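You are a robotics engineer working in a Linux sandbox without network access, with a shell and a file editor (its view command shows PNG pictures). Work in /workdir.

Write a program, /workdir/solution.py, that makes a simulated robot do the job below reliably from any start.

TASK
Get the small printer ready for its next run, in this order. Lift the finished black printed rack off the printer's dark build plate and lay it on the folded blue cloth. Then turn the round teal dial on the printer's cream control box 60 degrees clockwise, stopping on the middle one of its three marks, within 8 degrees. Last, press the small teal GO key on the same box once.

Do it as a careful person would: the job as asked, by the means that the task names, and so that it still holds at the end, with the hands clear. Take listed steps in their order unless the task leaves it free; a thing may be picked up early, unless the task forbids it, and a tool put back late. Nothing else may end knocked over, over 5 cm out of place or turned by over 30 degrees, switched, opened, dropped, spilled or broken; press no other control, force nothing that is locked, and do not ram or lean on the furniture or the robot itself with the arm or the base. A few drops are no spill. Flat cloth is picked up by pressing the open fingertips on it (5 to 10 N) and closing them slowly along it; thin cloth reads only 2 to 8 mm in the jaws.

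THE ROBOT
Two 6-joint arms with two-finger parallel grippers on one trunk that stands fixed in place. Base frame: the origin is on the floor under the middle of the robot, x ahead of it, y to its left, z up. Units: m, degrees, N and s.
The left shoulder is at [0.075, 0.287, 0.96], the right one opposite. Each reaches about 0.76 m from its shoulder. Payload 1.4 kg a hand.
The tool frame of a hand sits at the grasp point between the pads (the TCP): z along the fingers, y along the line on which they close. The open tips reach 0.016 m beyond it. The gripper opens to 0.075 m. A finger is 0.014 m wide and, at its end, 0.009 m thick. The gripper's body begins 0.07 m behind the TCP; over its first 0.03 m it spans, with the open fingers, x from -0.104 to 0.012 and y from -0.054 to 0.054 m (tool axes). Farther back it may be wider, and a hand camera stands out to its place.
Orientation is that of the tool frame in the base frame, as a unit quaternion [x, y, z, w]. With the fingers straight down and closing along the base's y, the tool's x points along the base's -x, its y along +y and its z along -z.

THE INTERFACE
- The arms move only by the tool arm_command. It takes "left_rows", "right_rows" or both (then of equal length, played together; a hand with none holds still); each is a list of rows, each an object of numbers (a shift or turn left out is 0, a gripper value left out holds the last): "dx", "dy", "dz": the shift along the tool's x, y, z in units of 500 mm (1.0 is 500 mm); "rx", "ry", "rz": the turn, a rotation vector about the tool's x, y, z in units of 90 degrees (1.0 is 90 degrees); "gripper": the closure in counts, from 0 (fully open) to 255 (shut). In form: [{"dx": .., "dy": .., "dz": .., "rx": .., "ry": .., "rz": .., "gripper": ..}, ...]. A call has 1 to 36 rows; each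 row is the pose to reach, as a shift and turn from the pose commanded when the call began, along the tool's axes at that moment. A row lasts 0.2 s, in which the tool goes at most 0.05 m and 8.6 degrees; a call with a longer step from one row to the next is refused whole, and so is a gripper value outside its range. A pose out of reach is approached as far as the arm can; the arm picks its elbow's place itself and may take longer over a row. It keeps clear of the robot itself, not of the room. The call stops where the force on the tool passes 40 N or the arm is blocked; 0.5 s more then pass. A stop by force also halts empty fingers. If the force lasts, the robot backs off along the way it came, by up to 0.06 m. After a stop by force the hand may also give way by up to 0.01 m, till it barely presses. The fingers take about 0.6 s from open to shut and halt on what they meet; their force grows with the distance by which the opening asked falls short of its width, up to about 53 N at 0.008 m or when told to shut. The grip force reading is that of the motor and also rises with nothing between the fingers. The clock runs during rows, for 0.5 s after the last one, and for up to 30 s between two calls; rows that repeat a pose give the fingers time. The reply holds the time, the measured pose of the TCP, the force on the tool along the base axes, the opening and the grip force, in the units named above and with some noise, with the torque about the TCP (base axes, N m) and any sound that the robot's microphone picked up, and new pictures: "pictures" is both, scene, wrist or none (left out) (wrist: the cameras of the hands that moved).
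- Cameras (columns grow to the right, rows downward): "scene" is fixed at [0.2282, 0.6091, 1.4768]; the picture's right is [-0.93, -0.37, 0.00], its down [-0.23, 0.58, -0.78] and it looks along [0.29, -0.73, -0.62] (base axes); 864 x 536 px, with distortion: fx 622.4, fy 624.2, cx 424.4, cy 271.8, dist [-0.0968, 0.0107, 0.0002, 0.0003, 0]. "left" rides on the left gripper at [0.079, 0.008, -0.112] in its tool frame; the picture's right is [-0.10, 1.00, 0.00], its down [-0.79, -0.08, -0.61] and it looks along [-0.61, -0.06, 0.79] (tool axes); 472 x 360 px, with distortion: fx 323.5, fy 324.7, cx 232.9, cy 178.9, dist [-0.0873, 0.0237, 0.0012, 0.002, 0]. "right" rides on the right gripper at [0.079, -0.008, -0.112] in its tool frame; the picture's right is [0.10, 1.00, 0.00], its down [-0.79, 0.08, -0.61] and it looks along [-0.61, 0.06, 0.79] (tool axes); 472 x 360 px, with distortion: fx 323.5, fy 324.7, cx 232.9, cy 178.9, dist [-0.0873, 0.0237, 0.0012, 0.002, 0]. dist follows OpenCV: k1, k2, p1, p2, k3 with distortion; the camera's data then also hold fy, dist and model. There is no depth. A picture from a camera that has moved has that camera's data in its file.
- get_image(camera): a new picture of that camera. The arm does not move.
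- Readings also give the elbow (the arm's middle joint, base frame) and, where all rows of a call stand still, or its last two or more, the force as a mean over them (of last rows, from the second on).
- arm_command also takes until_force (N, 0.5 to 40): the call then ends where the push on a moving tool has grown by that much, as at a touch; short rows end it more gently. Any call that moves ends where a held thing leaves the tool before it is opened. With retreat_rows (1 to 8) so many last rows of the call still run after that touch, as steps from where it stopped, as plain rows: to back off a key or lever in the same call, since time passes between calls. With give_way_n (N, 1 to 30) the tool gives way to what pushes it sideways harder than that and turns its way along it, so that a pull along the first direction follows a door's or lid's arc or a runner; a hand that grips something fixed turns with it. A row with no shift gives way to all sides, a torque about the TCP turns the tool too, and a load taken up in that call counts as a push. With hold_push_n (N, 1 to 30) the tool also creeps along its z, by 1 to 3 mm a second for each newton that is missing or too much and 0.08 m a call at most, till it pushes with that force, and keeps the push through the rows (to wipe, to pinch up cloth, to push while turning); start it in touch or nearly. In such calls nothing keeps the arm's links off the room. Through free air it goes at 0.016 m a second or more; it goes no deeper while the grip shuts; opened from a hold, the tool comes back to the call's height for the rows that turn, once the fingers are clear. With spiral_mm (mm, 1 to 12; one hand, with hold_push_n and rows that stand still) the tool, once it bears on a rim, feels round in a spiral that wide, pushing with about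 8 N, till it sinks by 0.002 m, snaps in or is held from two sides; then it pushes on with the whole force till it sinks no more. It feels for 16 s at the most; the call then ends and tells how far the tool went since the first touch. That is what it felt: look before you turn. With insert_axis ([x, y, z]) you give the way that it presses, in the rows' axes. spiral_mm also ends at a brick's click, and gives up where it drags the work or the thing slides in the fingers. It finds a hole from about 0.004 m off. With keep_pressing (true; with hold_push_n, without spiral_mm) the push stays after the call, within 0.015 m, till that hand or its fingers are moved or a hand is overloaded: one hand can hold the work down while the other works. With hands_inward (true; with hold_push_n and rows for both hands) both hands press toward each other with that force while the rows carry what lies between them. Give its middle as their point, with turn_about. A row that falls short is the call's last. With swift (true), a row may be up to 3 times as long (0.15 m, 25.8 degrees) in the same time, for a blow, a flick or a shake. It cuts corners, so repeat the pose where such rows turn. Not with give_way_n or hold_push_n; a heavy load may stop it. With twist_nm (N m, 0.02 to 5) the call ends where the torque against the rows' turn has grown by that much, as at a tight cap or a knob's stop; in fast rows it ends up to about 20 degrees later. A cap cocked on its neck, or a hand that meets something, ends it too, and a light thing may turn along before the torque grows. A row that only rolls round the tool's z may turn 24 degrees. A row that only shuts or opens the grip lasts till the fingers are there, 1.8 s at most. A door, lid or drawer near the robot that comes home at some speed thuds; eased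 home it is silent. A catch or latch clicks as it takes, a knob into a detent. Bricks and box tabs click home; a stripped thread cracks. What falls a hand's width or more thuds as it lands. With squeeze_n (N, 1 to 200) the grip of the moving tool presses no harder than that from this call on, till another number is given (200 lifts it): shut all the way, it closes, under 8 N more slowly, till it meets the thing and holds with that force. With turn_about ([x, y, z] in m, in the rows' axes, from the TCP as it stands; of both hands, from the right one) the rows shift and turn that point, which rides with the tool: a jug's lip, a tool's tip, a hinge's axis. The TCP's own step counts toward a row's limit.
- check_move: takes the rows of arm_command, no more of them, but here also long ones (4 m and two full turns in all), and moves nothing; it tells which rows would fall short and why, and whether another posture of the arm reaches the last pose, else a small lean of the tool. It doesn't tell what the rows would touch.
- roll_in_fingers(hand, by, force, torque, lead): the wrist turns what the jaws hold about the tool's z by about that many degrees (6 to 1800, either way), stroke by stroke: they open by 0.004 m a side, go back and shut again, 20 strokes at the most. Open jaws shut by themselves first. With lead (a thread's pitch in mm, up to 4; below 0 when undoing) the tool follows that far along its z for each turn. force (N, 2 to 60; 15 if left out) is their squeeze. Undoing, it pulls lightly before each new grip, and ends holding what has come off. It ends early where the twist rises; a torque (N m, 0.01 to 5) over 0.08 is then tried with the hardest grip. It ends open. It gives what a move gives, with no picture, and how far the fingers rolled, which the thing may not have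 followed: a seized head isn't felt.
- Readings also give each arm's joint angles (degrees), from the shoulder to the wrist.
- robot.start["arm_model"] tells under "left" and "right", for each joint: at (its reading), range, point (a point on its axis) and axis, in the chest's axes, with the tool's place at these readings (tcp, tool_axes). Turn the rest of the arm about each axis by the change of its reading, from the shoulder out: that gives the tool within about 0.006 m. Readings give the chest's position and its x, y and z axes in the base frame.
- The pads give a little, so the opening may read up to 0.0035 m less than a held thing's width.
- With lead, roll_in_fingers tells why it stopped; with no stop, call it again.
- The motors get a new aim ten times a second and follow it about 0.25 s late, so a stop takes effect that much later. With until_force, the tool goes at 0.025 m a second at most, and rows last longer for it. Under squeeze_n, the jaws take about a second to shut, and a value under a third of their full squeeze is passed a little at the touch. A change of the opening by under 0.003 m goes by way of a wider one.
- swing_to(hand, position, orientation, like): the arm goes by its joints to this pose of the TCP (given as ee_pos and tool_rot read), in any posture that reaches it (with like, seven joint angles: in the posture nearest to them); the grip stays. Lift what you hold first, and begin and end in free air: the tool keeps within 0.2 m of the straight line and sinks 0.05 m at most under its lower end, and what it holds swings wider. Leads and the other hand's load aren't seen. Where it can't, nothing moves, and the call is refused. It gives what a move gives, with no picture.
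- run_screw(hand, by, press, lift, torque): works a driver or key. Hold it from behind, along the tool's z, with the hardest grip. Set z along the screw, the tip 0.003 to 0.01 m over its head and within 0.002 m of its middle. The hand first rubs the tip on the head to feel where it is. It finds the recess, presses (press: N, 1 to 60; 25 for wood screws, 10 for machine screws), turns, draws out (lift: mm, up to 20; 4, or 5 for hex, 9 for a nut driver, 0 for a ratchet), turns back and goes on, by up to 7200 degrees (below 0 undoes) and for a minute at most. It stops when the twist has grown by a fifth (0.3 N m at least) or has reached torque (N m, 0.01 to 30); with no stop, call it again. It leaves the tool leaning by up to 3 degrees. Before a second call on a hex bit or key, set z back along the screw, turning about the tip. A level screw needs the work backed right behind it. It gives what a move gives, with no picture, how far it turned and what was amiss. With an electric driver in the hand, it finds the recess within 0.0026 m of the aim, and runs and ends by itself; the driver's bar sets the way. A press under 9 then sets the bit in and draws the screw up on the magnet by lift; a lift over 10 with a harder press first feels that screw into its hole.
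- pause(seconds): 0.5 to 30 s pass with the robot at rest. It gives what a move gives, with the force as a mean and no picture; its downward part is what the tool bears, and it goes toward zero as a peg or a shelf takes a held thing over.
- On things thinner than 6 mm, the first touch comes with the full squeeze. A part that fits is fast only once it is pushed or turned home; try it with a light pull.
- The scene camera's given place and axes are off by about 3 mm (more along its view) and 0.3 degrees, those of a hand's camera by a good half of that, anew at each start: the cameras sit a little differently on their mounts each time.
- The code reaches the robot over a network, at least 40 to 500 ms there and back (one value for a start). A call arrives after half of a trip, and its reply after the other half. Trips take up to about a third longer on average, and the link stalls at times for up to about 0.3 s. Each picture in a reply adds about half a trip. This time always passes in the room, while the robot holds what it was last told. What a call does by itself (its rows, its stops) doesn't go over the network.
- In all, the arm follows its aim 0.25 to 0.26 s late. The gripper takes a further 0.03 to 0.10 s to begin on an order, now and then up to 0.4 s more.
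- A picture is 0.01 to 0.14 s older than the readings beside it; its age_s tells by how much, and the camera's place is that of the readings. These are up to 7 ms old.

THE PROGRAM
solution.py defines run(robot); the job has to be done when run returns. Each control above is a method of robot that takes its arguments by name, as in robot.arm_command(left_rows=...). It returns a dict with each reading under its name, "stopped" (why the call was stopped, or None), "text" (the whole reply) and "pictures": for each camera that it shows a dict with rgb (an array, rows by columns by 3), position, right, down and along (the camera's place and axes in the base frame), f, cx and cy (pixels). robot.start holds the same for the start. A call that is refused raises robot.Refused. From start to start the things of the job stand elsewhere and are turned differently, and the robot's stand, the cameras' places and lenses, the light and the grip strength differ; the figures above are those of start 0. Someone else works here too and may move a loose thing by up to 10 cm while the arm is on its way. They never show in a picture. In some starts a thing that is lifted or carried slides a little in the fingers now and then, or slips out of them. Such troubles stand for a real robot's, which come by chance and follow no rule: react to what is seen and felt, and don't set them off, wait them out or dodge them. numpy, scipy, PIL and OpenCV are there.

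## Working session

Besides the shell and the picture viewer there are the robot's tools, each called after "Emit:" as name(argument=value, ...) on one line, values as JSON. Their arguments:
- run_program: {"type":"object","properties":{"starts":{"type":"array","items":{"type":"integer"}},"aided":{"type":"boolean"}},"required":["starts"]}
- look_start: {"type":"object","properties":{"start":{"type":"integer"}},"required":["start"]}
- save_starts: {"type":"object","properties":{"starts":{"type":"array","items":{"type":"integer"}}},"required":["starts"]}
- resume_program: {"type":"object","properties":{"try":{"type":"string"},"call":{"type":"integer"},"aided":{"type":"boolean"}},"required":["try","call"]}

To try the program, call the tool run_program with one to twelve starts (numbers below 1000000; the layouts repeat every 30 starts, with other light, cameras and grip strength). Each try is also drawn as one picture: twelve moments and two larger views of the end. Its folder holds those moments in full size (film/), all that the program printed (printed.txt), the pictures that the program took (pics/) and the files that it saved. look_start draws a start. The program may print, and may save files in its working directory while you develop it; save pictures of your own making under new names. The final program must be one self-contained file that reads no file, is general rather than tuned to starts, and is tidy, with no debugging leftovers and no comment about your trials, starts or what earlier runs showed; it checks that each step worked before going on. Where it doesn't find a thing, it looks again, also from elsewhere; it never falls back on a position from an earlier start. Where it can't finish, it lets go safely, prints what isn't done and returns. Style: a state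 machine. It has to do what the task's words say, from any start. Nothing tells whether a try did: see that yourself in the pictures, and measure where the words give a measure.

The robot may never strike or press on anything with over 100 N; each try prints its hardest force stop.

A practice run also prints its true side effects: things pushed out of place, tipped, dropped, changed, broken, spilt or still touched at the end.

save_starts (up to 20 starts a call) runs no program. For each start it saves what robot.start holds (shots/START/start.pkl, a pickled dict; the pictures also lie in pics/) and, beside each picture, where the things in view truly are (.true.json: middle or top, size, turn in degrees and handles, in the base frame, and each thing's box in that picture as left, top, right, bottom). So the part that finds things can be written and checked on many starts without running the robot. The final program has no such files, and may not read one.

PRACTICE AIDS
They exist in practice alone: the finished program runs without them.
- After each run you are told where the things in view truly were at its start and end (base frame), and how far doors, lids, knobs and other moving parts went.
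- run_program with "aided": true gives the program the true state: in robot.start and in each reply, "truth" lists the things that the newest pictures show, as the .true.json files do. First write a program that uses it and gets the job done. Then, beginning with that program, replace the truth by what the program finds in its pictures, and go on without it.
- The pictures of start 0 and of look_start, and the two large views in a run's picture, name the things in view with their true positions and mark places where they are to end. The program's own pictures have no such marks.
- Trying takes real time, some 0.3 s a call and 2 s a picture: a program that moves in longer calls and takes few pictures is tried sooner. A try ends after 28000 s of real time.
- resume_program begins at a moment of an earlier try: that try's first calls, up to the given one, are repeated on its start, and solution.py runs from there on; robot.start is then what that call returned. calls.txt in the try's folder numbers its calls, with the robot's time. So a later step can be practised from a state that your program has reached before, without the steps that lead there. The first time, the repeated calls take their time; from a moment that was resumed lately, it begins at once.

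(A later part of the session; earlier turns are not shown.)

View /workdir/dev/ov0.png

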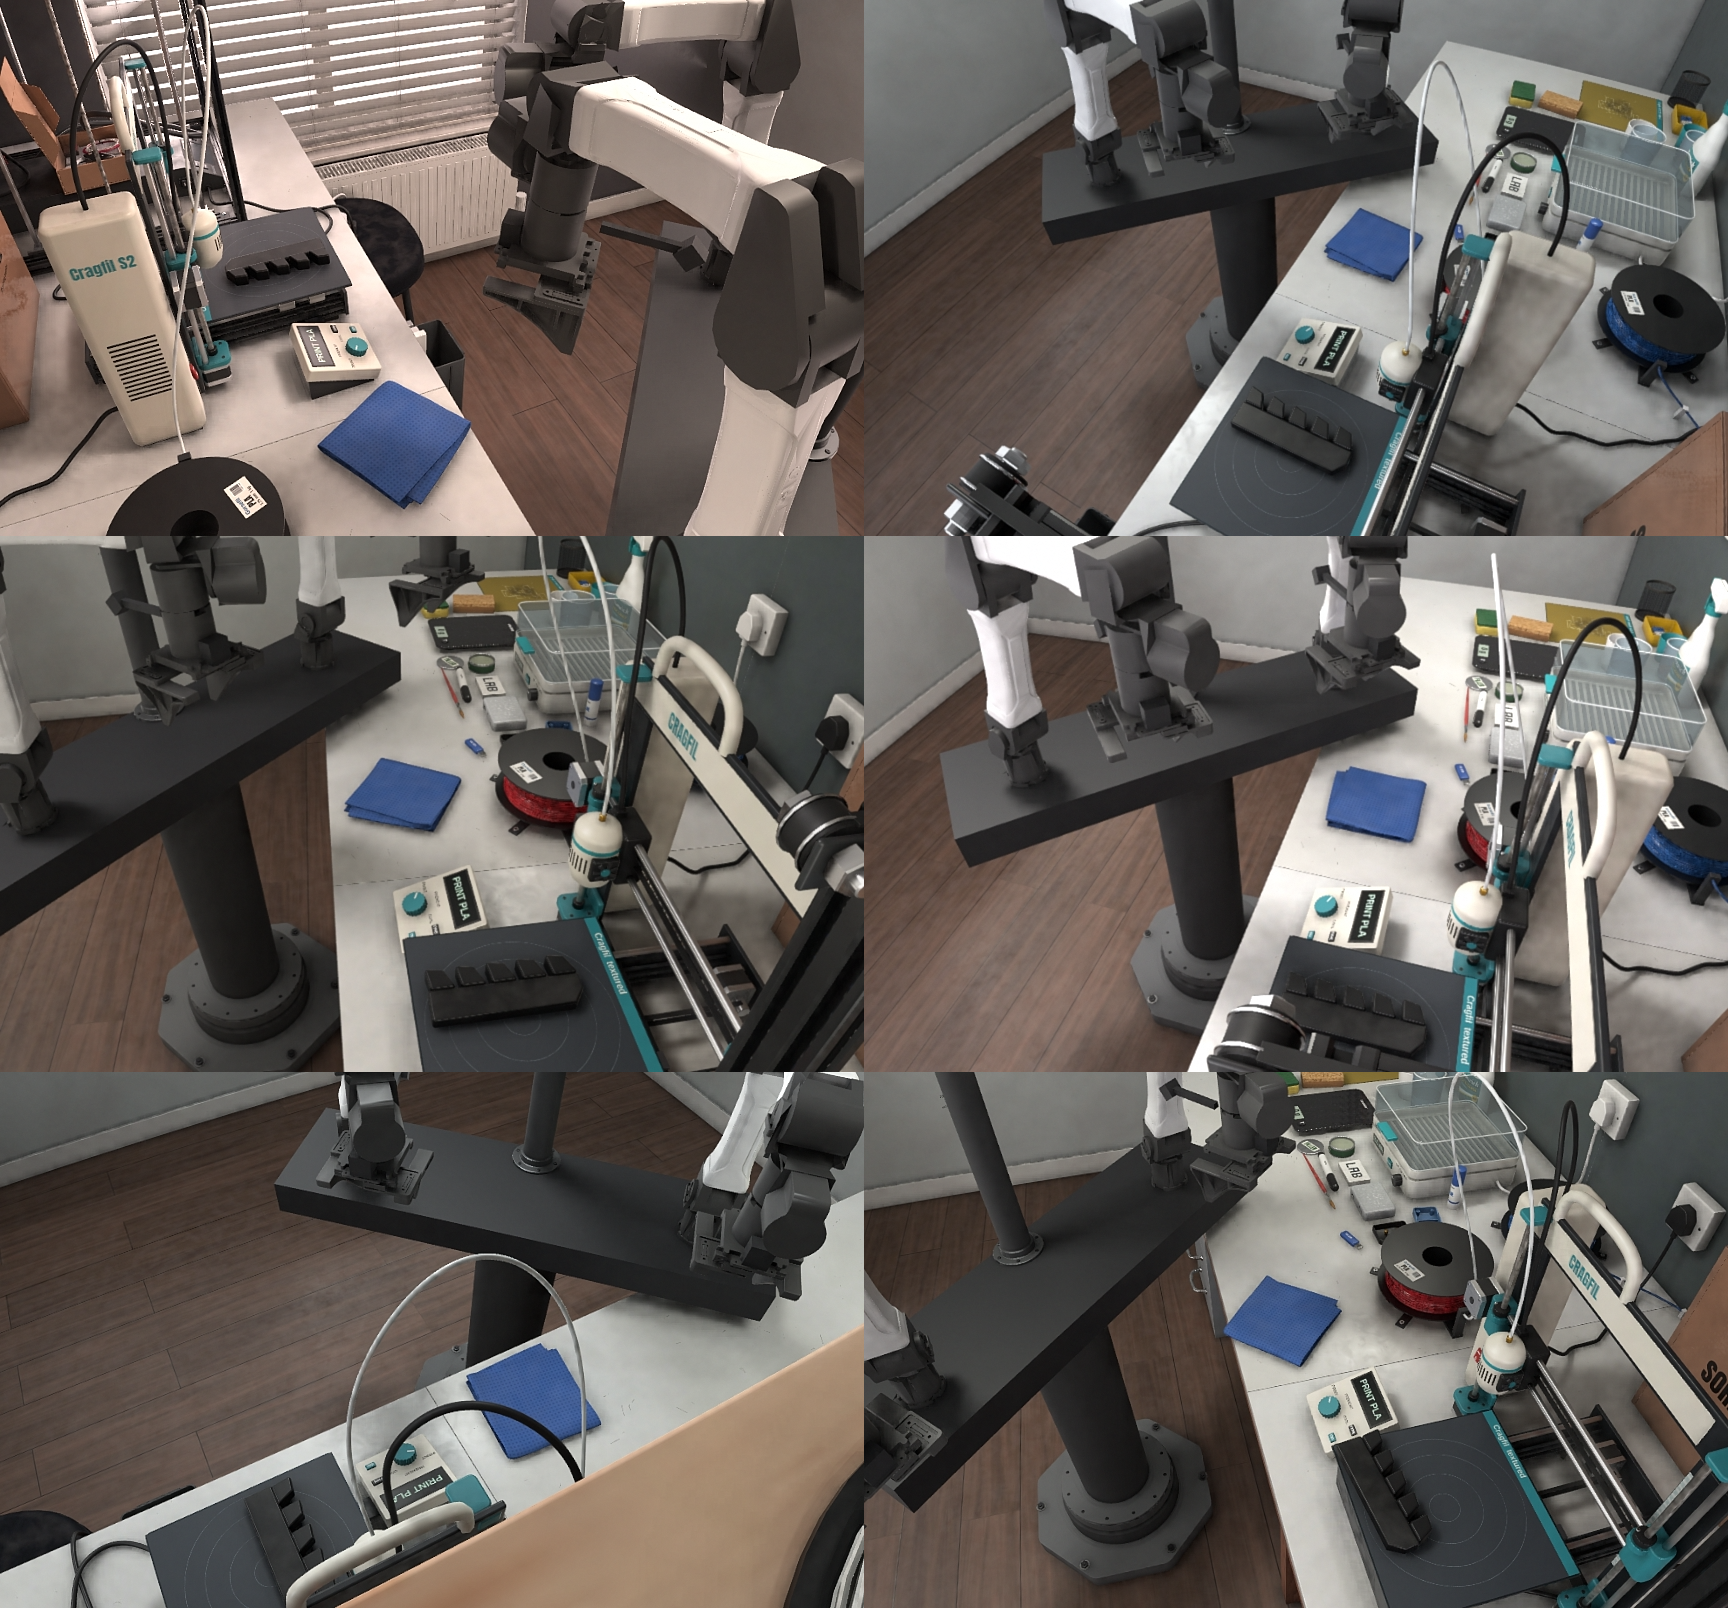

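View /workdir/dev/ov18.png

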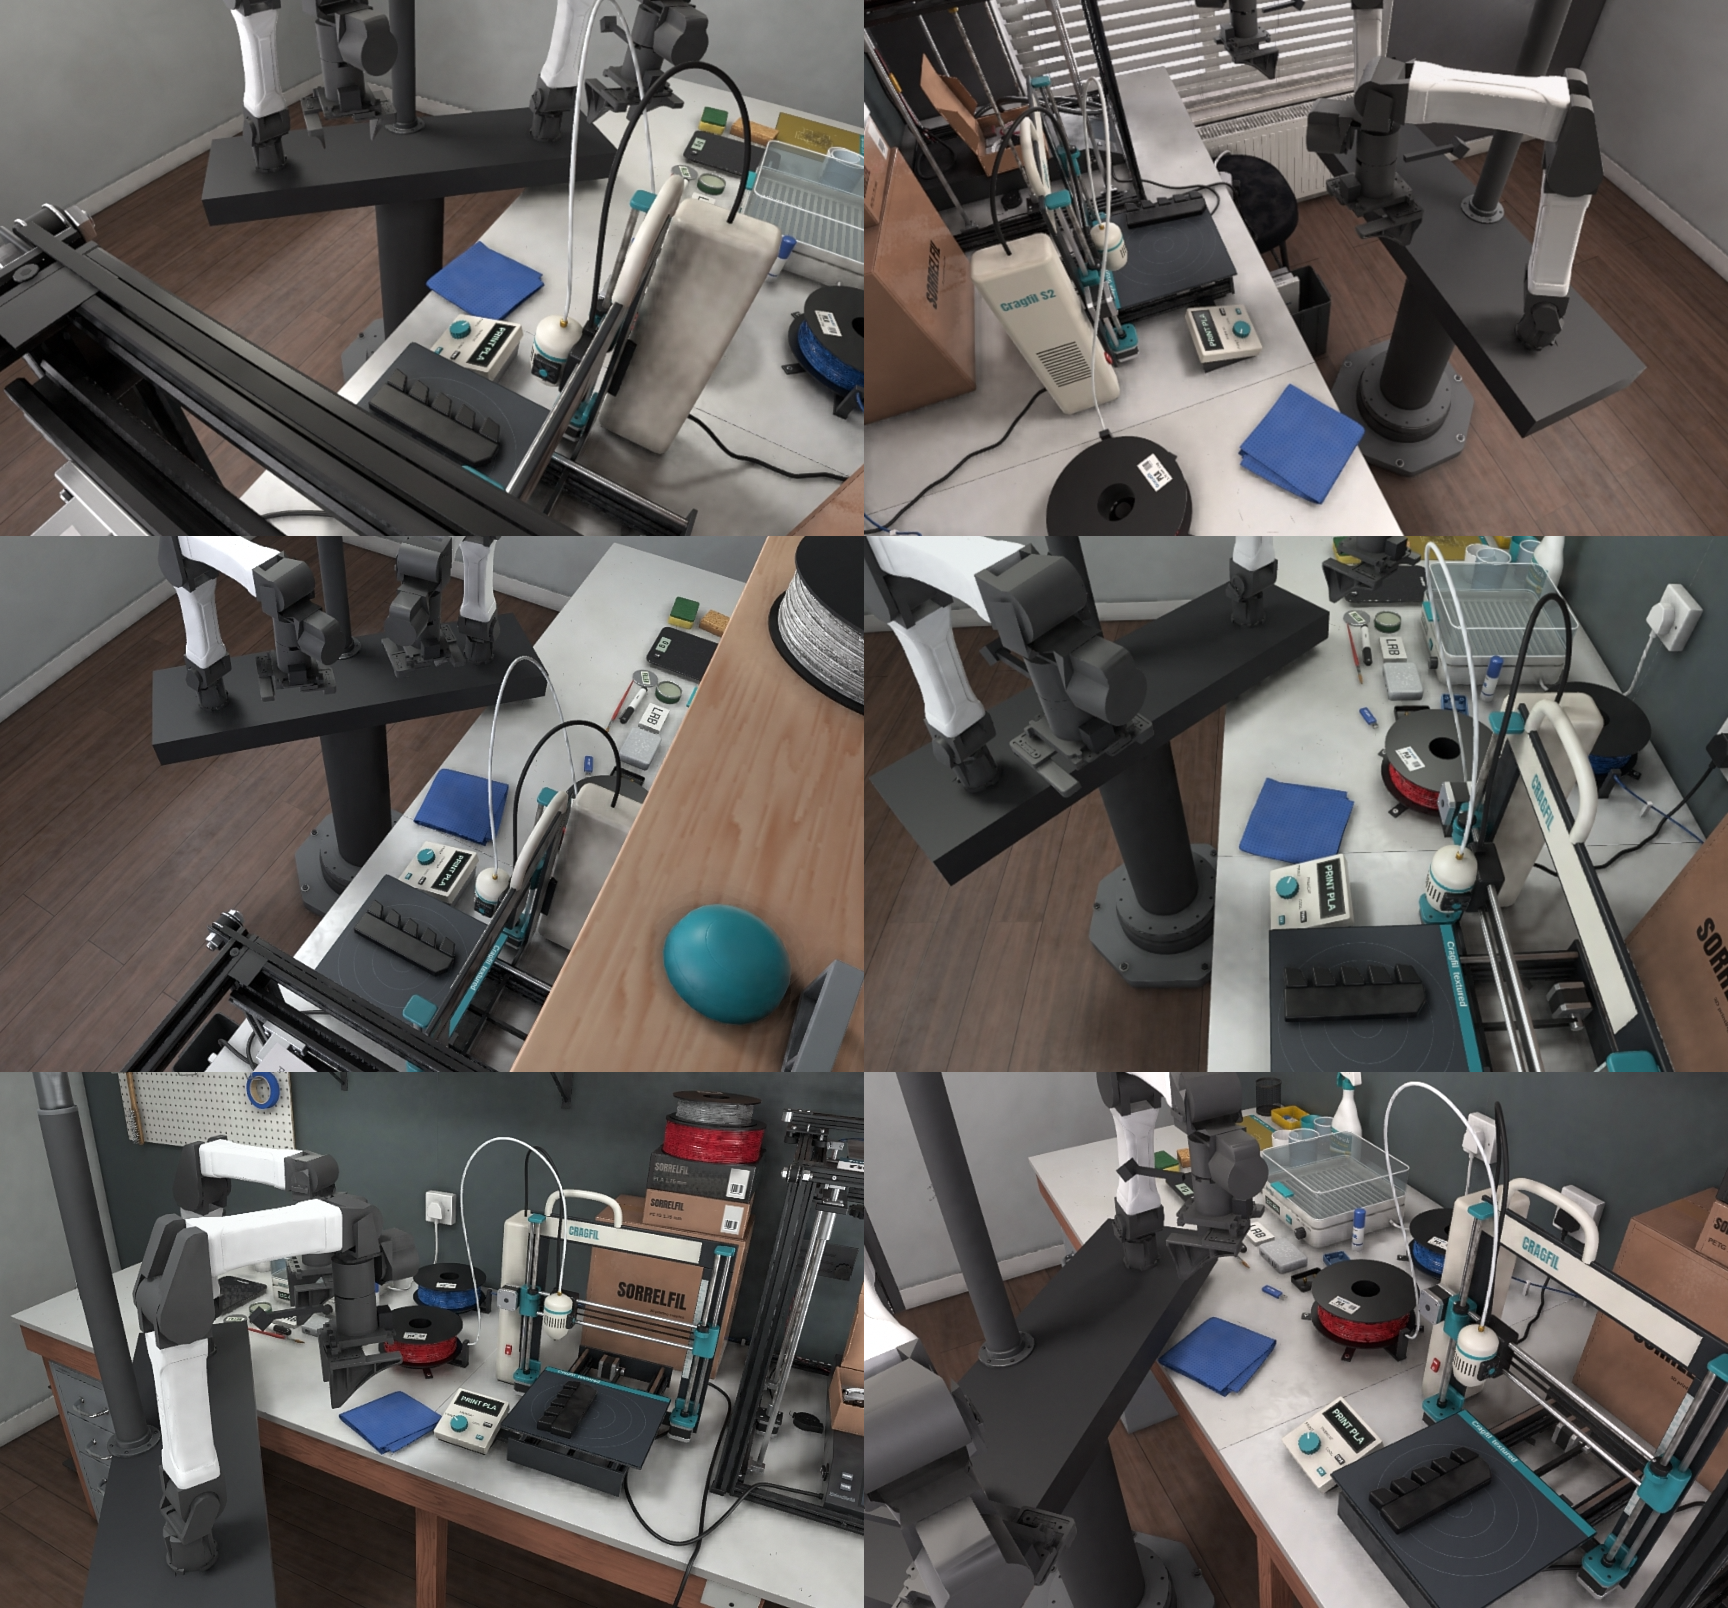

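```bash
cd /workdir; cat > dev/ov2.py <<'E'
import json,pickle,numpy as np,cv2,glob
L=[]
for s in [0,2,3,5,21,22,23,14]:
    d=pickle.load(open(f'shots/{s}/start.pkl','rb'))
    T={t['name']:t for t in json.load(open(f'shots/{s}/pics/000_scene.true.json'))['things']}
    b=T['small printer dial']['box']; cx,cy=(b[0]+b[2])//2+15,(b[1]+b[3])//2
    im=d['pictures']['scene']['rgb']
    c=cv2.getRectSubPix(im,(120,120),(cx,cy))
    L.append(cv2.resize(c,None,fx=3.5,fy=3.5,interpolation=cv2.INTER_CUBIC))
cv2.imwrite('dev/z.png',np.vstack([np.hstack(L[:4]),np.hstack(L[4:])])[...,::-1])
# things in printer frame
A={}
for s in range(40):
    T={}
    for c in ['scene','left','right']:
        for t in json.load(open(f'shots/{s}/pics/000_{c}.true.json'))['things']:
            T.setdefault(t['name'],t)
    dl=T['small printer dial']; ax=dl['axis']; yaw=np.round(np.degrees(np.arctan2(ax[1],ax[0])))
    c,s_=np.cos(np.radians(yaw)),np.sin(np.radians(yaw))
    R=np.array([[c,-s_,0],[s_,c,0],[0,0,1]]); o=np.array(dl['centre']); o[2]=0
    for n,t in T.items():
        if 'centre' in t:
            A.setdefault(n,[]).append((s,np.round(R.T@(np.array(t['centre'])-o),3),(t.get('yaw',yaw)-yaw)%360,t.get('size')))
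for n,v in A.items():
    P=np.array([x[1] for x in v])
    print(n,len(v),P.min(0),P.max(0),v[0][3])
for n in ['printed tool rack','folded cleaning cloth']:
    print(n)
    for x in A[n][:30]: print(x[0],x[1],x[2])
for s in range(0,40,4):
    d=pickle.load(open(f'shots/{s}/start.pkl','rb'))
    print(s,d['left_ee_pos'],d['right_ee_pos'],d['left_tool_rot'],d['right_tool_rot'],d['pictures']['left']['f'],d['pictures']['left']['rgb'].shape)
E
python3 dev/ov2.py
```

```text
printed tool rack 40 [ 0.004 -0.312  0.86 ] [ 0.11  -0.173  0.86 ] [0.168, 0.063, 0.02]
folded cleaning cloth 40 [-0.033  0.144  0.77 ] [0.023 0.322 0.77 ] [0.161, 0.168, 0.02]
small printer dial 40 [0.    0.    0.803] [0.    0.    0.803] None
go key 40 [-0.01  -0.048  0.794] [-0.008 -0.047  0.794] None
small printer type key 29 [ 0.02  -0.05   0.805] [ 0.021 -0.049  0.805] None
small printer feed tube 23 [0.184 0.013 1.117] [0.185 0.014 1.117] None
usb stick 34 [0.169 0.406 0.764] [0.17  0.407 0.764] [0.058, 0.018, 0.009]
crimson pla spool 27 [0.269 0.24  0.81 ] [0.271 0.242 0.81 ] [0.2, 0.2, 0.062]
brass nozzle 17 [0.241 0.405 0.769] [0.266 0.407 0.769] [0.008, 0.007, 0.011]
nozzle dish 17 [0.254 0.406 0.767] [0.255 0.407 0.767] [0.07, 0.05, 0.014]
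printed enclosure 14 [0.248 0.511 0.771] [0.25  0.511 0.771] [0.1, 0.07, 0.022]
art brush 14 [0.162 0.621 0.765] [0.163 0.622 0.765] [0.225, 0.009, 0.01]
marker pen 13 [0.189 0.641 0.769] [0.19  0.642 0.769] [0.135, 0.02, 0.018]
printed plaque 14 [0.246 0.626 0.767] [0.247 0.626 0.767] [0.08, 0.05, 0.014]
dryer dial 13 [0.318 0.553 0.784] [0.319 0.554 0.784] None
printed sensor case 14 [0.339 0.426 0.768] [0.34  0.426 0.768] [0.07, 0.05, 0.016]
dryer start key 7 [0.325 0.615 0.786] [0.326 0.617 0.786] None
glue stick 7 [0.414 0.465 0.808] [0.414 0.466 0.808] [0.025, 0.024, 0.097]
small printer head cable 2 [ 0.224 -0.055  1.186] [ 0.225 -0.054  1.186] None
small printer head 2 [ 0.193 -0.115  0.984] [ 0.194 -0.115  0.984] None
small printer spool turntable 1 [0.269 0.241 0.778] [0.269 0.241 0.778] None
filler tin 1 [0.249 0.725 0.771] [0.249 0.725 0.771] [0.06, 0.06, 0.022]
large printer cord 2 [ 0.075 -0.448  0.717] [ 0.075 -0.448  0.717] None
small printer power switch 1 [0.237 0.004 0.85 ] [0.237 0.004 0.85 ] None
small printer bed 2 [ 0.091 -0.216  0.837] [ 0.092 -0.215  0.837] None
slate build plate 2 [ 0.093 -0.22   0.849] [ 0.093 -0.22   0.849] [0.254, 0.24, 0.001]
large printer type key 1 [ 0.138 -0.665  0.813] [ 0.138 -0.665  0.813] None
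home key 1 [ 0.156 -0.665  0.822] [ 0.156 -0.665  0.822] None
large printer power switch 1 [ 0.185 -0.632  0.801] [ 0.185 -0.632  0.801] None
printed tool rack
0 [ 0.074 -0.187  0.86 ] 0.0
1 [ 0.073 -0.187  0.86 ] 0.0
2 [ 0.074 -0.188  0.86 ] 0.0
3 [ 0.074 -0.187  0.86 ] 0.0
4 [ 0.074 -0.188  0.86 ] 0.0
5 [ 0.016 -0.182  0.86 ] 277.0
6 [ 0.011 -0.173  0.86 ] 87.0
7 [ 0.074 -0.187  0.86 ] 0.0
8 [ 0.024 -0.192  0.86 ] 94.0
9 [ 0.074 -0.187  0.86 ] 0.0
10 [ 0.073 -0.187  0.86 ] 0.0
11 [ 0.073 -0.187  0.86 ] 0.0
12 [ 0.074 -0.188  0.86 ] 0.0
13 [ 0.018 -0.204  0.86 ] 272.0
14 [ 0.074 -0.187  0.86 ] 0.0
15 [ 0.074 -0.187  0.86 ] 0.0
16 [ 0.011 -0.196  0.86 ] 96.0
17 [ 0.009 -0.258  0.86 ] 87.0
18 [ 0.074 -0.187  0.86 ] 0.0
19 [ 0.058 -0.312  0.86 ] 174.0
20 [ 0.073 -0.187  0.86 ] 0.0
21 [ 0.074 -0.187  0.86 ] 0.0
22 [ 0.074 -0.187  0.86 ] 0.0
23 [ 0.074 -0.188  0.86 ] 0.0
24 [ 0.073 -0.187  0.86 ] 0.0
25 [ 0.008 -0.238  0.86 ] 279.0
26 [ 0.004 -0.176  0.86 ] 97.0
27 [ 0.074 -0.188  0.86 ] 0.0
28 [ 0.11  -0.305  0.86 ] 4.0
29 [ 0.074 -0.187  0.86 ] 0.0
folded cleaning cloth
0 [-0.005  0.159  0.77 ] 211.0
1 [0.018 0.292 0.77 ] 354.0
2 [0.018 0.281 0.77 ] 331.0
3 [0.022 0.279 0.77 ] 269.0
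4 [-0.012  0.223  0.77 ] 266.0
5 [-0.012  0.23   0.77 ] 137.0
6 [-0.025  0.198  0.77 ] 81.0
7 [-0.033  0.148  0.77 ] 87.0
8 [-0.008  0.19   0.77 ] 31.0
9 [0.001 0.271 0.77 ] 309.0
10 [0.005 0.185 0.77 ] 43.0
11 [0.018 0.219 0.77 ] 272.0
12 [-0.024  0.197  0.77 ] 37.0
13 [-0.02   0.185  0.77 ] 161.0
14 [0.   0.25 0.77] 325.0
15 [-0.028  0.291  0.77 ] 358.0
16 [-0.008  0.286  0.77 ] 136.0
17 [-0.029  0.162  0.77 ] 155.0
18 [-0.033  0.156  0.77 ] 170.0
19 [-0.022  0.229  0.77 ] 125.0
20 [-0.01   0.173  0.77 ] 100.0
21 [0.023 0.153 0.77 ] 163.0
22 [-0.008  0.144  0.77 ] 339.0
23 [-0.008  0.288  0.77 ] 27.0
24 [0.004 0.322 0.77 ] 334.0
25 [-0.001  0.165  0.77 ] 228.0
26 [0.012 0.214 0.77 ] 162.0
27 [0.013 0.315 0.77 ] 266.0
28 [-0.013  0.175  0.77 ] 250.0
29 [-0.004  0.224  0.77 ] 120.0
0 [0.2554, 0.0933, 1.0292] [0.2928, -0.1582, 1.0283] [0.002, 1.0, -0.003, -0.002] [-0.001, 1.0, 0.0, -0.003] 323.5 (360, 472, 3)
4 [0.3023, 0.3002, 1.0285] [0.2889, -0.1655, 1.0289] [0.004, 1.0, 0.003, -0.008] [-0.002, 1.0, 0.004, 0.0] 323.5 (360, 472, 3)
8 [0.306, 0.3007, 1.0281] [0.3044, -0.2513, 1.0291] [0.002, 1.0, 0.003, 0.001] [0.001, 1.0, 0.003, 0.002] 323.5 (360, 472, 3)
12 [0.306, 0.3008, 1.0272] [0.2867, -0.171, 1.0279] [0.003, 1.0, 0.003, 0.001] [-0.004, 1.0, -0.002, -0.001] 323.5 (360, 472, 3)
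16 [0.2937, 0.1568, 1.0293] [0.2613, -0.4603, 1.027] [0.002, 1.0, -0.004, 0.001] [0.002, 1.0, -0.004, 0.0] 323.5 (360, 472, 3)
20 [0.2524, 0.1043, 1.0289] [0.2522, -0.112, 1.0294] [-0.001, 1.0, -0.003, -0.001] [-0.001, 1.0, 0.006, 0.011] 323.5 (360, 472, 3)
24 [0.2931, 0.1616, 1.0293] [0.3964, -0.2998, 0.8844] [0.001, 1.0, 0.001, 0.004] [-0.004, 1.0, -0.003, -0.002] 323.5 (360, 472, 3)
28 [0.2962, 0.1514, 1.0294] [0.3986, -0.2991, 0.8843] [0.002, 1.0, -0.004, -0.001] [-0.005, 1.0, -0.003, 0.003] 323.5 (360, 472, 3)
32 [0.3046, 0.2999, 1.0271] [0.2784, -0.1824, 1.0283] [0.005, 1.0, 0.002, -0.001] [-0.001, 1.0, 0.004, -0.002] 323.5 (360, 472, 3)
36 [0.3085, 0.3001, 1.0293] [0.2747, -0.1877, 1.0288] [0.004, 1.0, 0.002, 0.009] [-0.002, 1.0, 0.004, 0.001] 323.5 (360, 472, 3)
```

View /workdir/dev/z.png

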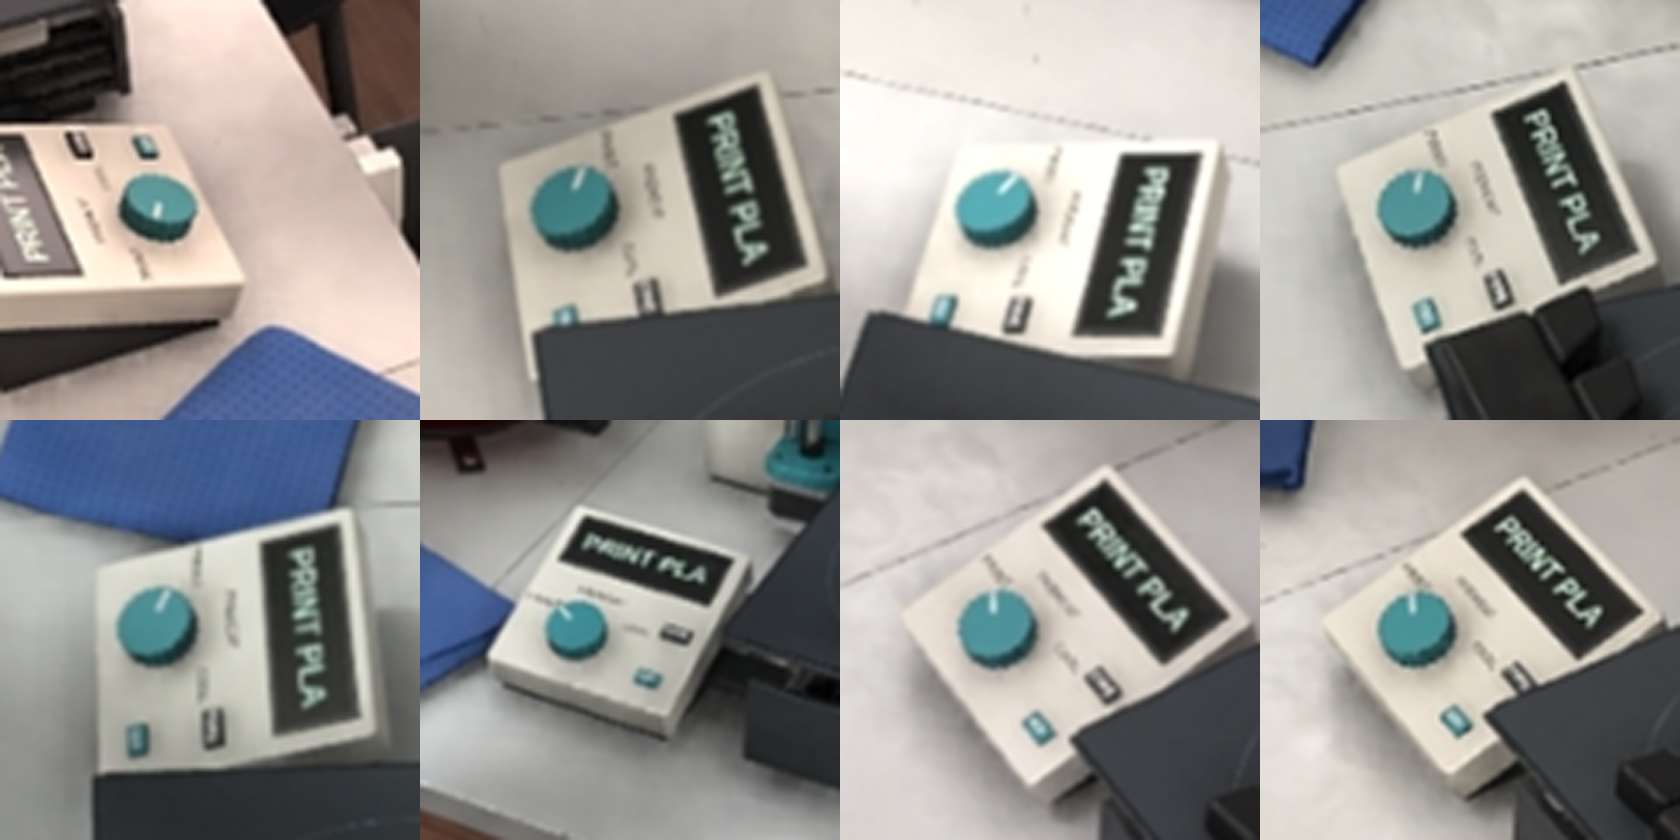

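```bash
cd /workdir; cat > dev/kin.py <<'E'
import numpy as np
from scipy.spatial.transform import Rotation as Rot
def unit(v):
    v=np.asarray(v,float); return v/np.linalg.norm(v)
def pose(R=None,p=(0,0,0)):
    T=np.eye(4)
    if R is not None: T[:3,:3]=R
    T[:3,3]=p; return T
def inv(T):
    return pose(T[:3,:3].T,-T[:3,:3].T@T[:3,3])
def rot(axis,deg):
    return Rot.from_rotvec(unit(axis)*np.radians(deg)).as_matrix()
def about(point,axis,deg):
    R=rot(axis,deg); return pose(R,np.asarray(point)-R@point)
class Arm:
    def __init__(s,start,hand):
        m=start['arm_model'][hand]; s.m=m
        s.chest=pose(np.array(start['chest axes']).T,start['chest position'])
        s.idx=[0,1,3,4,5,6]
        s.at=np.array(m['at'])[s.idx]; s.rng=np.array(m['range'])[s.idx]
        s.pt=np.array(m['point'])[s.idx]; s.ax=np.array(m['axis'])[s.idx]
        s.T0=pose(Rot.from_matrix(np.array(m['tool_axes']).T).as_matrix(),m['tcp'])
    def fk(s,q,all=False):
        T=s.chest.copy(); P=[];A=[]
        for i in range(6):
            P.append(T[:3,:3]@s.pt[i]+T[:3,3]);A.append(T[:3,:3]@s.ax[i])
            T=T@about(s.pt[i],s.ax[i],q[i]-s.at[i])
        return (T@s.T0,np.array(P),np.array(A)) if all else T@s.T0
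E
cat > dev/k1.py <<'E'
import sys; sys.path.insert(0,'dev')
from kin import *
import pickle
np.set_printoptions(precision=4,suppress=True)
for st in (0,24):
  d=pickle.load(open(f'shots/{st}/start.pkl','rb'))
  for h in ('left','right'):
    a=Arm(d,h)
    for q in ([0,0,90,90,90,0],[0,0,0,0,90,0]):
        T,P,A=a.fk(q,True); print(h,q); print(T[:3]); print(np.hstack([P,A]))
for s in range(30):
    d=pickle.load(open(f'shots/{s}/start.pkl','rb'))
    print(s,d['left_ee_pos'],d['right_ee_pos'],d['left_joint angles'],d['right_joint angles'])
E
python3 dev/k1.py | awk 'NR<=40 || NR>80'
```

```text
left [0, 0, 90, 90, 90, 0]
[[-1.     -0.0003 -0.0001  0.2808]
 [-0.0003  1.     -0.0001  0.3002]
 [ 0.0001 -0.0001 -1.      1.0438]]
[[ 0.0598  0.3001  0.9192  0.      0.     -1.    ]
 [ 0.0798  0.3001  0.9601 -0.0004  0.9999  0.    ]
 [ 0.0798  0.3001  1.224  -0.0004  0.9999 -0.    ]
 [ 0.3248  0.3002  1.2841 -0.0004  0.9999  0.    ]
 [ 0.3643  0.3002  1.2101  0.9999  0.0004 -0.0001]
 [ 0.3248  0.3003  1.1748  0.0001  0.      1.    ]]
left [0, 0, 0, 0, 90, 0]
[[ 1.     -0.0004  0.0001  0.0638]
 [ 0.0004  1.     -0.0001  0.3001]
 [-0.0001  0.0001  1.      1.7093]]
[[ 0.0598  0.3001  0.9192  0.      0.     -1.    ]
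 [ 0.0798  0.3001  0.9601 -0.0004  0.9999  0.    ]
 [ 0.0798  0.3001  1.224  -0.0004  0.9999 -0.    ]
 [ 0.0198  0.3001  1.469  -0.0004  0.9999 -0.    ]
 [-0.0197  0.3001  1.5429 -0.9999 -0.0004  0.0001]
 [ 0.0198  0.3002  1.5783 -0.0001  0.     -1.    ]]
right [0, 0, 90, 90, 90, 0]
[[-1.     -0.0003  0.0001  0.2811]
 [-0.0003  1.      0.     -0.2998]
 [-0.0001  0.     -1.      1.0438]]
[[ 0.06   -0.2999  0.9192  0.      0.      1.    ]
 [ 0.08   -0.2999  0.9601 -0.0004  1.      0.    ]
 [ 0.08   -0.2998  1.2241 -0.0004  1.      0.    ]
 [ 0.325  -0.2998  1.2841 -0.0004  1.     -0.    ]
 [ 0.3645 -0.2998  1.2101 -1.     -0.0003 -0.0001]
 [ 0.325  -0.2998  1.1748  0.0001  0.     -1.    ]]
right [0, 0, 0, 0, 90, 0]
[[ 1.     -0.0005 -0.0001  0.0639]
 [ 0.0005  1.      0.     -0.2999]
 [ 0.0001 -0.      1.      1.7094]]
[[ 0.06   -0.2999  0.9192  0.      0.      1.    ]
 [ 0.08   -0.2999  0.9601 -0.0004  1.      0.    ]
 [ 0.08   -0.2998  1.2241 -0.0004  1.      0.    ]
 [ 0.02   -0.2999  1.4691 -0.0004  1.     -0.    ]
 [-0.0194 -0.3     1.5431  1.      0.0005  0.0001]
 [ 0.02   -0.2999  1.5784 -0.0001  0.      1.    ]]
0 [0.2554, 0.0933, 1.0292] [0.2928, -0.1582, 1.0283] [40.7, 10.7, 0.0, 81.7, 87.6, 89.6, 40.5] [27.0, 9.8, 0.0, 83.0, 87.6, 89.8, 27.0]
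1 [0.3012, 0.1435, 1.0283] [0.3009, -0.147, 1.0288] [28.5, 12.4, 0.0, 79.6, 87.5, 89.6, 28.6] [28.4, 11.8, 0.0, 80.2, 87.4, 90.4, 28.3]
2 [0.3044, 0.3018, 1.0262] [0.2461, -0.116, 1.029] [-0.2, 4.7, 0.0, 89.2, 86.6, 90.2, -0.3] [38.5, 5.7, 0.0, 87.5, 86.7, 89.6, 38.3]
3 [0.2956, 0.1541, 1.0295] [0.2996, -0.1443, 1.0284] [27.3, 10.2, 0.0, 82.2, 87.3, 89.5, 27.3] [28.6, 12.1, 0.0, 80.1, 87.5, 89.6, 28.4]
4 [0.3023, 0.3002, 1.0285] [0.2889, -0.1655, 1.0289] [0.3, 4.8, 0.0, 88.7, 87.3, 90.3, -0.2] [26.0, 7.7, 0.0, 85.2, 86.9, 89.6, 25.9]
5 [0.2978, 0.1544, 1.0289] [0.2609, -0.463, 1.0258] [27.5, 10.7, 0.0, 81.6, 87.5, 90.3, 27.5] [-33.3, 5.1, 0.0, 88.8, 85.6, 90.6, -33.2]
6 [0.3069, 0.2988, 1.0288] [0.2711, -0.1946, 1.0292] [0.2, 4.7, 0.0, 88.6, 86.4, 89.6, -0.4] [22.2, 1.4, 0.0, 92.0, 86.3, 89.6, 22.2]
7 [0.2581, 0.0856, 1.0287] [0.2561, -0.0969, 1.0285] [41.4, 12.1, 0.0, 80.1, 87.6, 89.5, 41.1] [40.4, 10.2, 0.0, 82.3, 87.4, 90.4, 40.3]
8 [0.306, 0.3007, 1.0281] [0.3044, -0.2513, 1.0291] [0.1, 4.7, 0.0, 88.7, 86.6, 90.3, -0.2] [9.4, 5.0, 0.0, 88.1, 86.5, 89.7, 9.5]
9 [0.26, 0.0794, 1.0281] [0.2909, -0.1622, 1.0282] [41.9, 13.2, 0.0, 78.9, 87.5, 89.5, 41.8] [26.5, 8.8, 0.0, 84.1, 87.2, 89.7, 26.4]
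10 [0.2531, 0.0957, 1.0295] [0.2856, -0.1702, 1.0291] [40.6, 10.6, 0.0, 81.8, 88.3, 89.6, 40.3] [25.5, 6.7, 0.0, 86.3, 86.8, 89.6, 25.3]
11 [0.2517, 0.1039, 1.029] [0.2569, -0.0945, 1.0281] [39.6, 8.3, 0.0, 84.5, 87.0, 89.6, 39.5] [40.7, 10.9, 0.0, 81.6, 87.7, 90.5, 40.5]
12 [0.306, 0.3008, 1.0272] [0.2867, -0.171, 1.0279] [0.1, 4.7, 0.0, 89.0, 86.3, 90.4, -0.3] [25.6, 7.1, 0.0, 86.1, 87.0, 90.1, 25.2]
13 [0.306, 0.3001, 1.0287] [0.2331, -0.4936, 1.0271] [0.3, 4.6, 0.0, 88.7, 86.5, 90.4, -0.2] [-41.5, 4.5, 0.0, 89.2, 85.9, 90.6, -41.3]
14 [0.2571, 0.0938, 1.0291] [0.2625, -0.4592, 1.0256] [40.7, 10.8, 0.0, 81.5, 87.5, 90.3, 40.5] [-32.6, 5.2, 0.0, 88.8, 85.8, 90.5, -32.3]
15 [0.2548, 0.1009, 1.0288] [0.2965, -0.1522, 1.029] [40.1, 9.3, 0.0, 83.3, 87.2, 90.4, 40.0] [27.8, 10.8, 0.0, 81.5, 87.7, 90.1, 27.6]
16 [0.2937, 0.1568, 1.0293] [0.2613, -0.4603, 1.027] [27.1, 9.5, 0.0, 83.0, 87.2, 89.6, 26.9] [-32.9, 5.2, 0.0, 88.5, 86.1, 90.5, -32.8]
17 [0.3059, 0.3004, 1.0288] [0.2295, -0.497, 1.0278] [0.2, 4.7, 0.0, 88.5, 86.7, 90.3, -0.2] [-42.4, 4.4, 0.0, 89.1, 86.0, 90.5, -42.3]
18 [0.3064, 0.3001, 1.0287] [0.2973, -0.1525, 1.0291] [-0.2, 4.7, 0.0, 88.6, 86.5, 89.6, -0.3] [27.9, 10.9, 0.0, 81.4, 87.6, 90.3, 27.6]
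19 [0.2548, 0.0994, 1.0291] [0.2709, -0.4503, 1.0265] [39.8, 8.6, 0.0, 84.0, 86.2, 89.5, 39.6] [-30.1, 5.8, 0.0, 87.9, 86.0, 90.6, -29.9]
20 [0.2524, 0.1043, 1.0289] [0.2522, -0.112, 1.0294] [39.4, 8.4, 0.0, 84.4, 87.1, 89.6, 39.5] [38.7, 6.1, 0.0, 86.6, 85.8, 90.3, 38.6]
21 [0.3057, 0.301, 1.0296] [0.3155, -0.2371, 1.029] [0.1, 4.7, 0.0, 88.4, 86.8, 90.4, -0.3] [11.6, 8.0, 0.0, 84.8, 86.8, 89.6, 11.7]
22 [0.2574, 0.0926, 1.0294] [0.2798, -0.1827, 1.0287] [40.8, 10.9, 0.0, 81.3, 87.5, 90.2, 40.6] [24.1, 4.4, 0.0, 88.8, 86.7, 90.3, 23.9]
23 [0.2565, 0.0914, 1.0294] [0.2511, -0.4723, 1.0267] [40.8, 11.0, 0.0, 81.2, 87.6, 89.6, 40.7] [-35.8, 4.7, 0.0, 89.1, 85.9, 90.6, -35.7]
24 [0.2931, 0.1616, 1.0293] [0.3964, -0.2998, 0.8844] [26.7, 8.9, 0.0, 83.7, 87.1, 90.3, 26.6] [0.2, 26.8, 0.0, 93.3, 60.0, 90.3, -0.3]
25 [0.2524, 0.1041, 1.0292] [0.2452, -0.4818, 1.0256] [39.6, 8.3, 0.0, 84.4, 87.0, 90.0, 39.6] [-38.1, 5.1, 0.0, 88.9, 85.8, 90.5, -37.8]
26 [0.3035, 0.3004, 1.0278] [0.2248, -0.5008, 1.0281] [0.2, 4.9, 0.0, 88.7, 87.2, 90.4, -0.3] [-43.5, 4.3, 0.0, 89.2, 86.1, 90.7, -43.4]
27 [0.2487, 0.1095, 1.0281] [0.281, -0.1777, 1.0288] [39.0, 8.0, 0.0, 85.2, 87.7, 89.4, 38.8] [24.5, 5.1, 0.0, 88.1, 86.6, 89.6, 24.1]
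28 [0.2962, 0.1514, 1.0294] [0.3986, -0.2991, 0.8843] [27.7, 10.7, 0.0, 81.5, 87.5, 89.5, 27.5] [0.3, 26.8, 0.0, 93.3, 59.6, 90.3, -0.2]
29 [0.2571, 0.0977, 1.0295] [0.2625, -0.4605, 1.0249] [39.8, 9.0, 0.0, 83.4, 86.1, 89.6, 39.8] [-32.8, 5.3, 0.0, 88.8, 85.7, 90.5, -32.8]
```

```bash
cd /workdir; cat >> dev/kin.py <<'E'
def ik(T,hand):
    """returns q(6), stretch"""
    side=1 if hand=='right' else -1
    x,z,p=T[:3,0],T[:3,2],T[:3,3]
    W=p-0.1663*z-0.044*x-np.array([0.06,-0.3*side,0.96])
    psi=np.arctan2(W[1],W[0]); er=np.array([np.cos(psi),np.sin(psi),0]); n=np.array([-er[1],er[0],0])
    th=np.arctan2(z@er,z[2])%(2*np.pi); sig=np.arcsin(np.clip(z@n,-1,1))
    r=W@er-0.02-0.074*np.sin(th); h=W[2]-0.074*np.cos(th)
    L1,L2=0.264,0.2522; D=np.hypot(r,h)
    bend=np.arccos(np.clip((D*D-L1*L1-L2*L2)/(2*L1*L2),-1,1))
    j2=np.arctan2(r,h)-np.arctan2(L2*np.sin(bend),L1+L2*np.cos(bend))
    j3=bend+np.radians(13.76); j4=th-j2-j3
    x0=np.cos(th)*er-np.sin(th)*np.array([0,0,1.])
    j6=np.arctan2(np.cross(x0,x)@z,x0@x)
    return np.degrees([side*psi,j2,j3,j4,np.pi/2-side*sig,side*j6]),L1+L2-D
RNG=np.array([[-148,173],[-88,118],[2,175],[-88,88],[2,178],[-118,118]])
def margin(T,hand):
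    q,s=ik(T,hand); return min((q-RNG[:,0]).min(),(RNG[:,1]-q).min()),s
E
cat > dev/truth.py <<'E'
import json,pickle,numpy as np
def truth(s):
    T={}
    for c in ['scene','left','right']:
        for t in json.load(open(f'/workdir/shots/{s}/pics/000_{c}.true.json'))['things']:
            T.setdefault(t['name'],t)
    return T
def start(s): return pickle.load(open(f'/workdir/shots/{s}/start.pkl','rb'))
E
cat > dev/k2.py <<'E'
import sys; sys.path.insert(0,'dev')
from kin import *
from truth import *
np.set_printoptions(precision=2,suppress=True)
d=start(0)
for h in ('left','right'):
    a=Arm(d,h); q=np.array([20,40,70,30,60,50.]); print(ik(a.fk(q),h))
for s in range(30):
    T=truth(s); r=T['printed tool rack']; c=np.array(r['centre']); out=[]
    for h in ('left','right'):
      for sg in (0,180):
        yaw=np.radians(r['yaw']+sg); f=np.array([np.cos(yaw),np.sin(yaw),0])
        res=[]
        for off in (0,0.02,0.04,0.06):
            ok=[]
            for ph in range(90,9,-2):
                z=f*np.cos(np.radians(ph))-np.array([0,0,1])*np.sin(np.radians(ph)); y=np.cross([0,0,1],f)
                P=pose(np.array([np.cross(y,z),y,z]).T,c-off*f+[0,0,0.008])
                m,st=margin(P,h)
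                if m>3 and st>0.008: ok.append(ph)
            res.append(f'{max(ok)}-{min(ok)}' if ok else '--')
        if set(res)!={'--'}: out.append(f'{h}{sg}: '+' '.join(res))
    print(s,c[:2],r['yaw'],' | '.join(out))
E
python3 dev/k2.py
```

```text
(array([19.98, 39.94, 70.06, 30.  , 60.  , 50.  ]), np.float64(0.06102235642733056))
(array([20.03, 40.02, 69.93, 30.03, 60.  , 50.01]), np.float64(0.060752854319243266))
0 [ 0.76 -0.06] 45.0 right0: 10-10 20-10 26-10 32-10
1 [ 0.72 -0.1 ] 45.0 right0: 28-10 34-10 38-10 44-10
2 [ 0.76 -0.13] 45.0 right0: 16-10 24-10 28-10 34-10
3 [ 0.68 -0.06] 45.0 right0: 38-10 42-10 46-10 52-10
4 [ 0.76 -0.13] 45.0 right0: 16-10 24-10 28-10 34-10
5 [ 0.71 -0.1 ] -38.0 left0: -- 16-10 24-10 30-10 | right0: -- -- 10-10 12-10
6 [ 0.7  -0.17] 132.0 left180: -- -- -- 18-10 | right180: 10-10 10-10 12-10 12-10
7 [ 0.76 -0.06] 45.0 right0: 10-10 20-10 26-10 32-10
8 [ 0.69 -0.21] 139.0 left180: -- -- -- 14-10 | right180: 32-10 36-10 38-10 42-10
9 [ 0.72 -0.1 ] 45.0 right0: 28-10 34-10 38-10 44-10
10 [ 0.68 -0.13] 45.0 right0: 42-10 46-10 50-10 54-10
11 [ 0.72 -0.03] 45.0 right0: 24-10 30-10 34-10 40-10
12 [ 0.76 -0.13] 45.0 right0: 16-10 24-10 28-10 34-10
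13 [ 0.66 -0.18] -43.0 left0: -- 14-10 22-10 30-10 | right0: 38-10 40-10 44-10 46-10
14 [ 0.76 -0.06] 45.0 right0: 10-10 20-10 26-10 32-10
15 [ 0.79 -0.1 ] 45.0 right0: -- -- 12-10 20-10
16 [ 0.72 -0.11] 141.0 left180: -- -- 20-10 26-10 | right180: -- -- 10-10 12-10
17 [ 0.69 -0.23] 132.0 right180: 26-10 30-10 32-10 34-10
18 [ 0.72 -0.1 ] 45.0 right0: 28-10 34-10 38-10 44-10
19 [ 0.57 -0.25] 174.0 right180: 76-10 80-10 86-10 90-10
20 [ 0.72 -0.03] 45.0 right0: 24-10 30-10 34-10 40-10
21 [ 0.72 -0.17] 45.0 right0: 32-10 36-10 40-10 44-10
22 [ 0.72 -0.1 ] 45.0 right0: 28-10 34-10 38-10 44-10
23 [ 0.65 -0.1 ] 45.0 right0: 48-10 54-10 58-10 62-10
24 [ 0.72 -0.03] 45.0 right0: 24-10 30-10 34-10 40-10
25 [ 0.71 -0.18] -36.0 left0: -- -- -- 14-10 | right0: 26-10 30-10 32-10 36-10
26 [ 0.66 -0.21] 142.0 left180: -- -- 14-10 22-10 | right180: 44-10 48-10 52-10 56-10
27 [ 0.76 -0.13] 45.0 right0: 16-10 24-10 28-10 34-10
28 [ 0.68 -0.2 ] 4.0 right0: 52-10 56-10 60-10 66-10
29 [ 0.68 -0.06] 45.0 right0: 38-10 42-10 46-10 52-10
```

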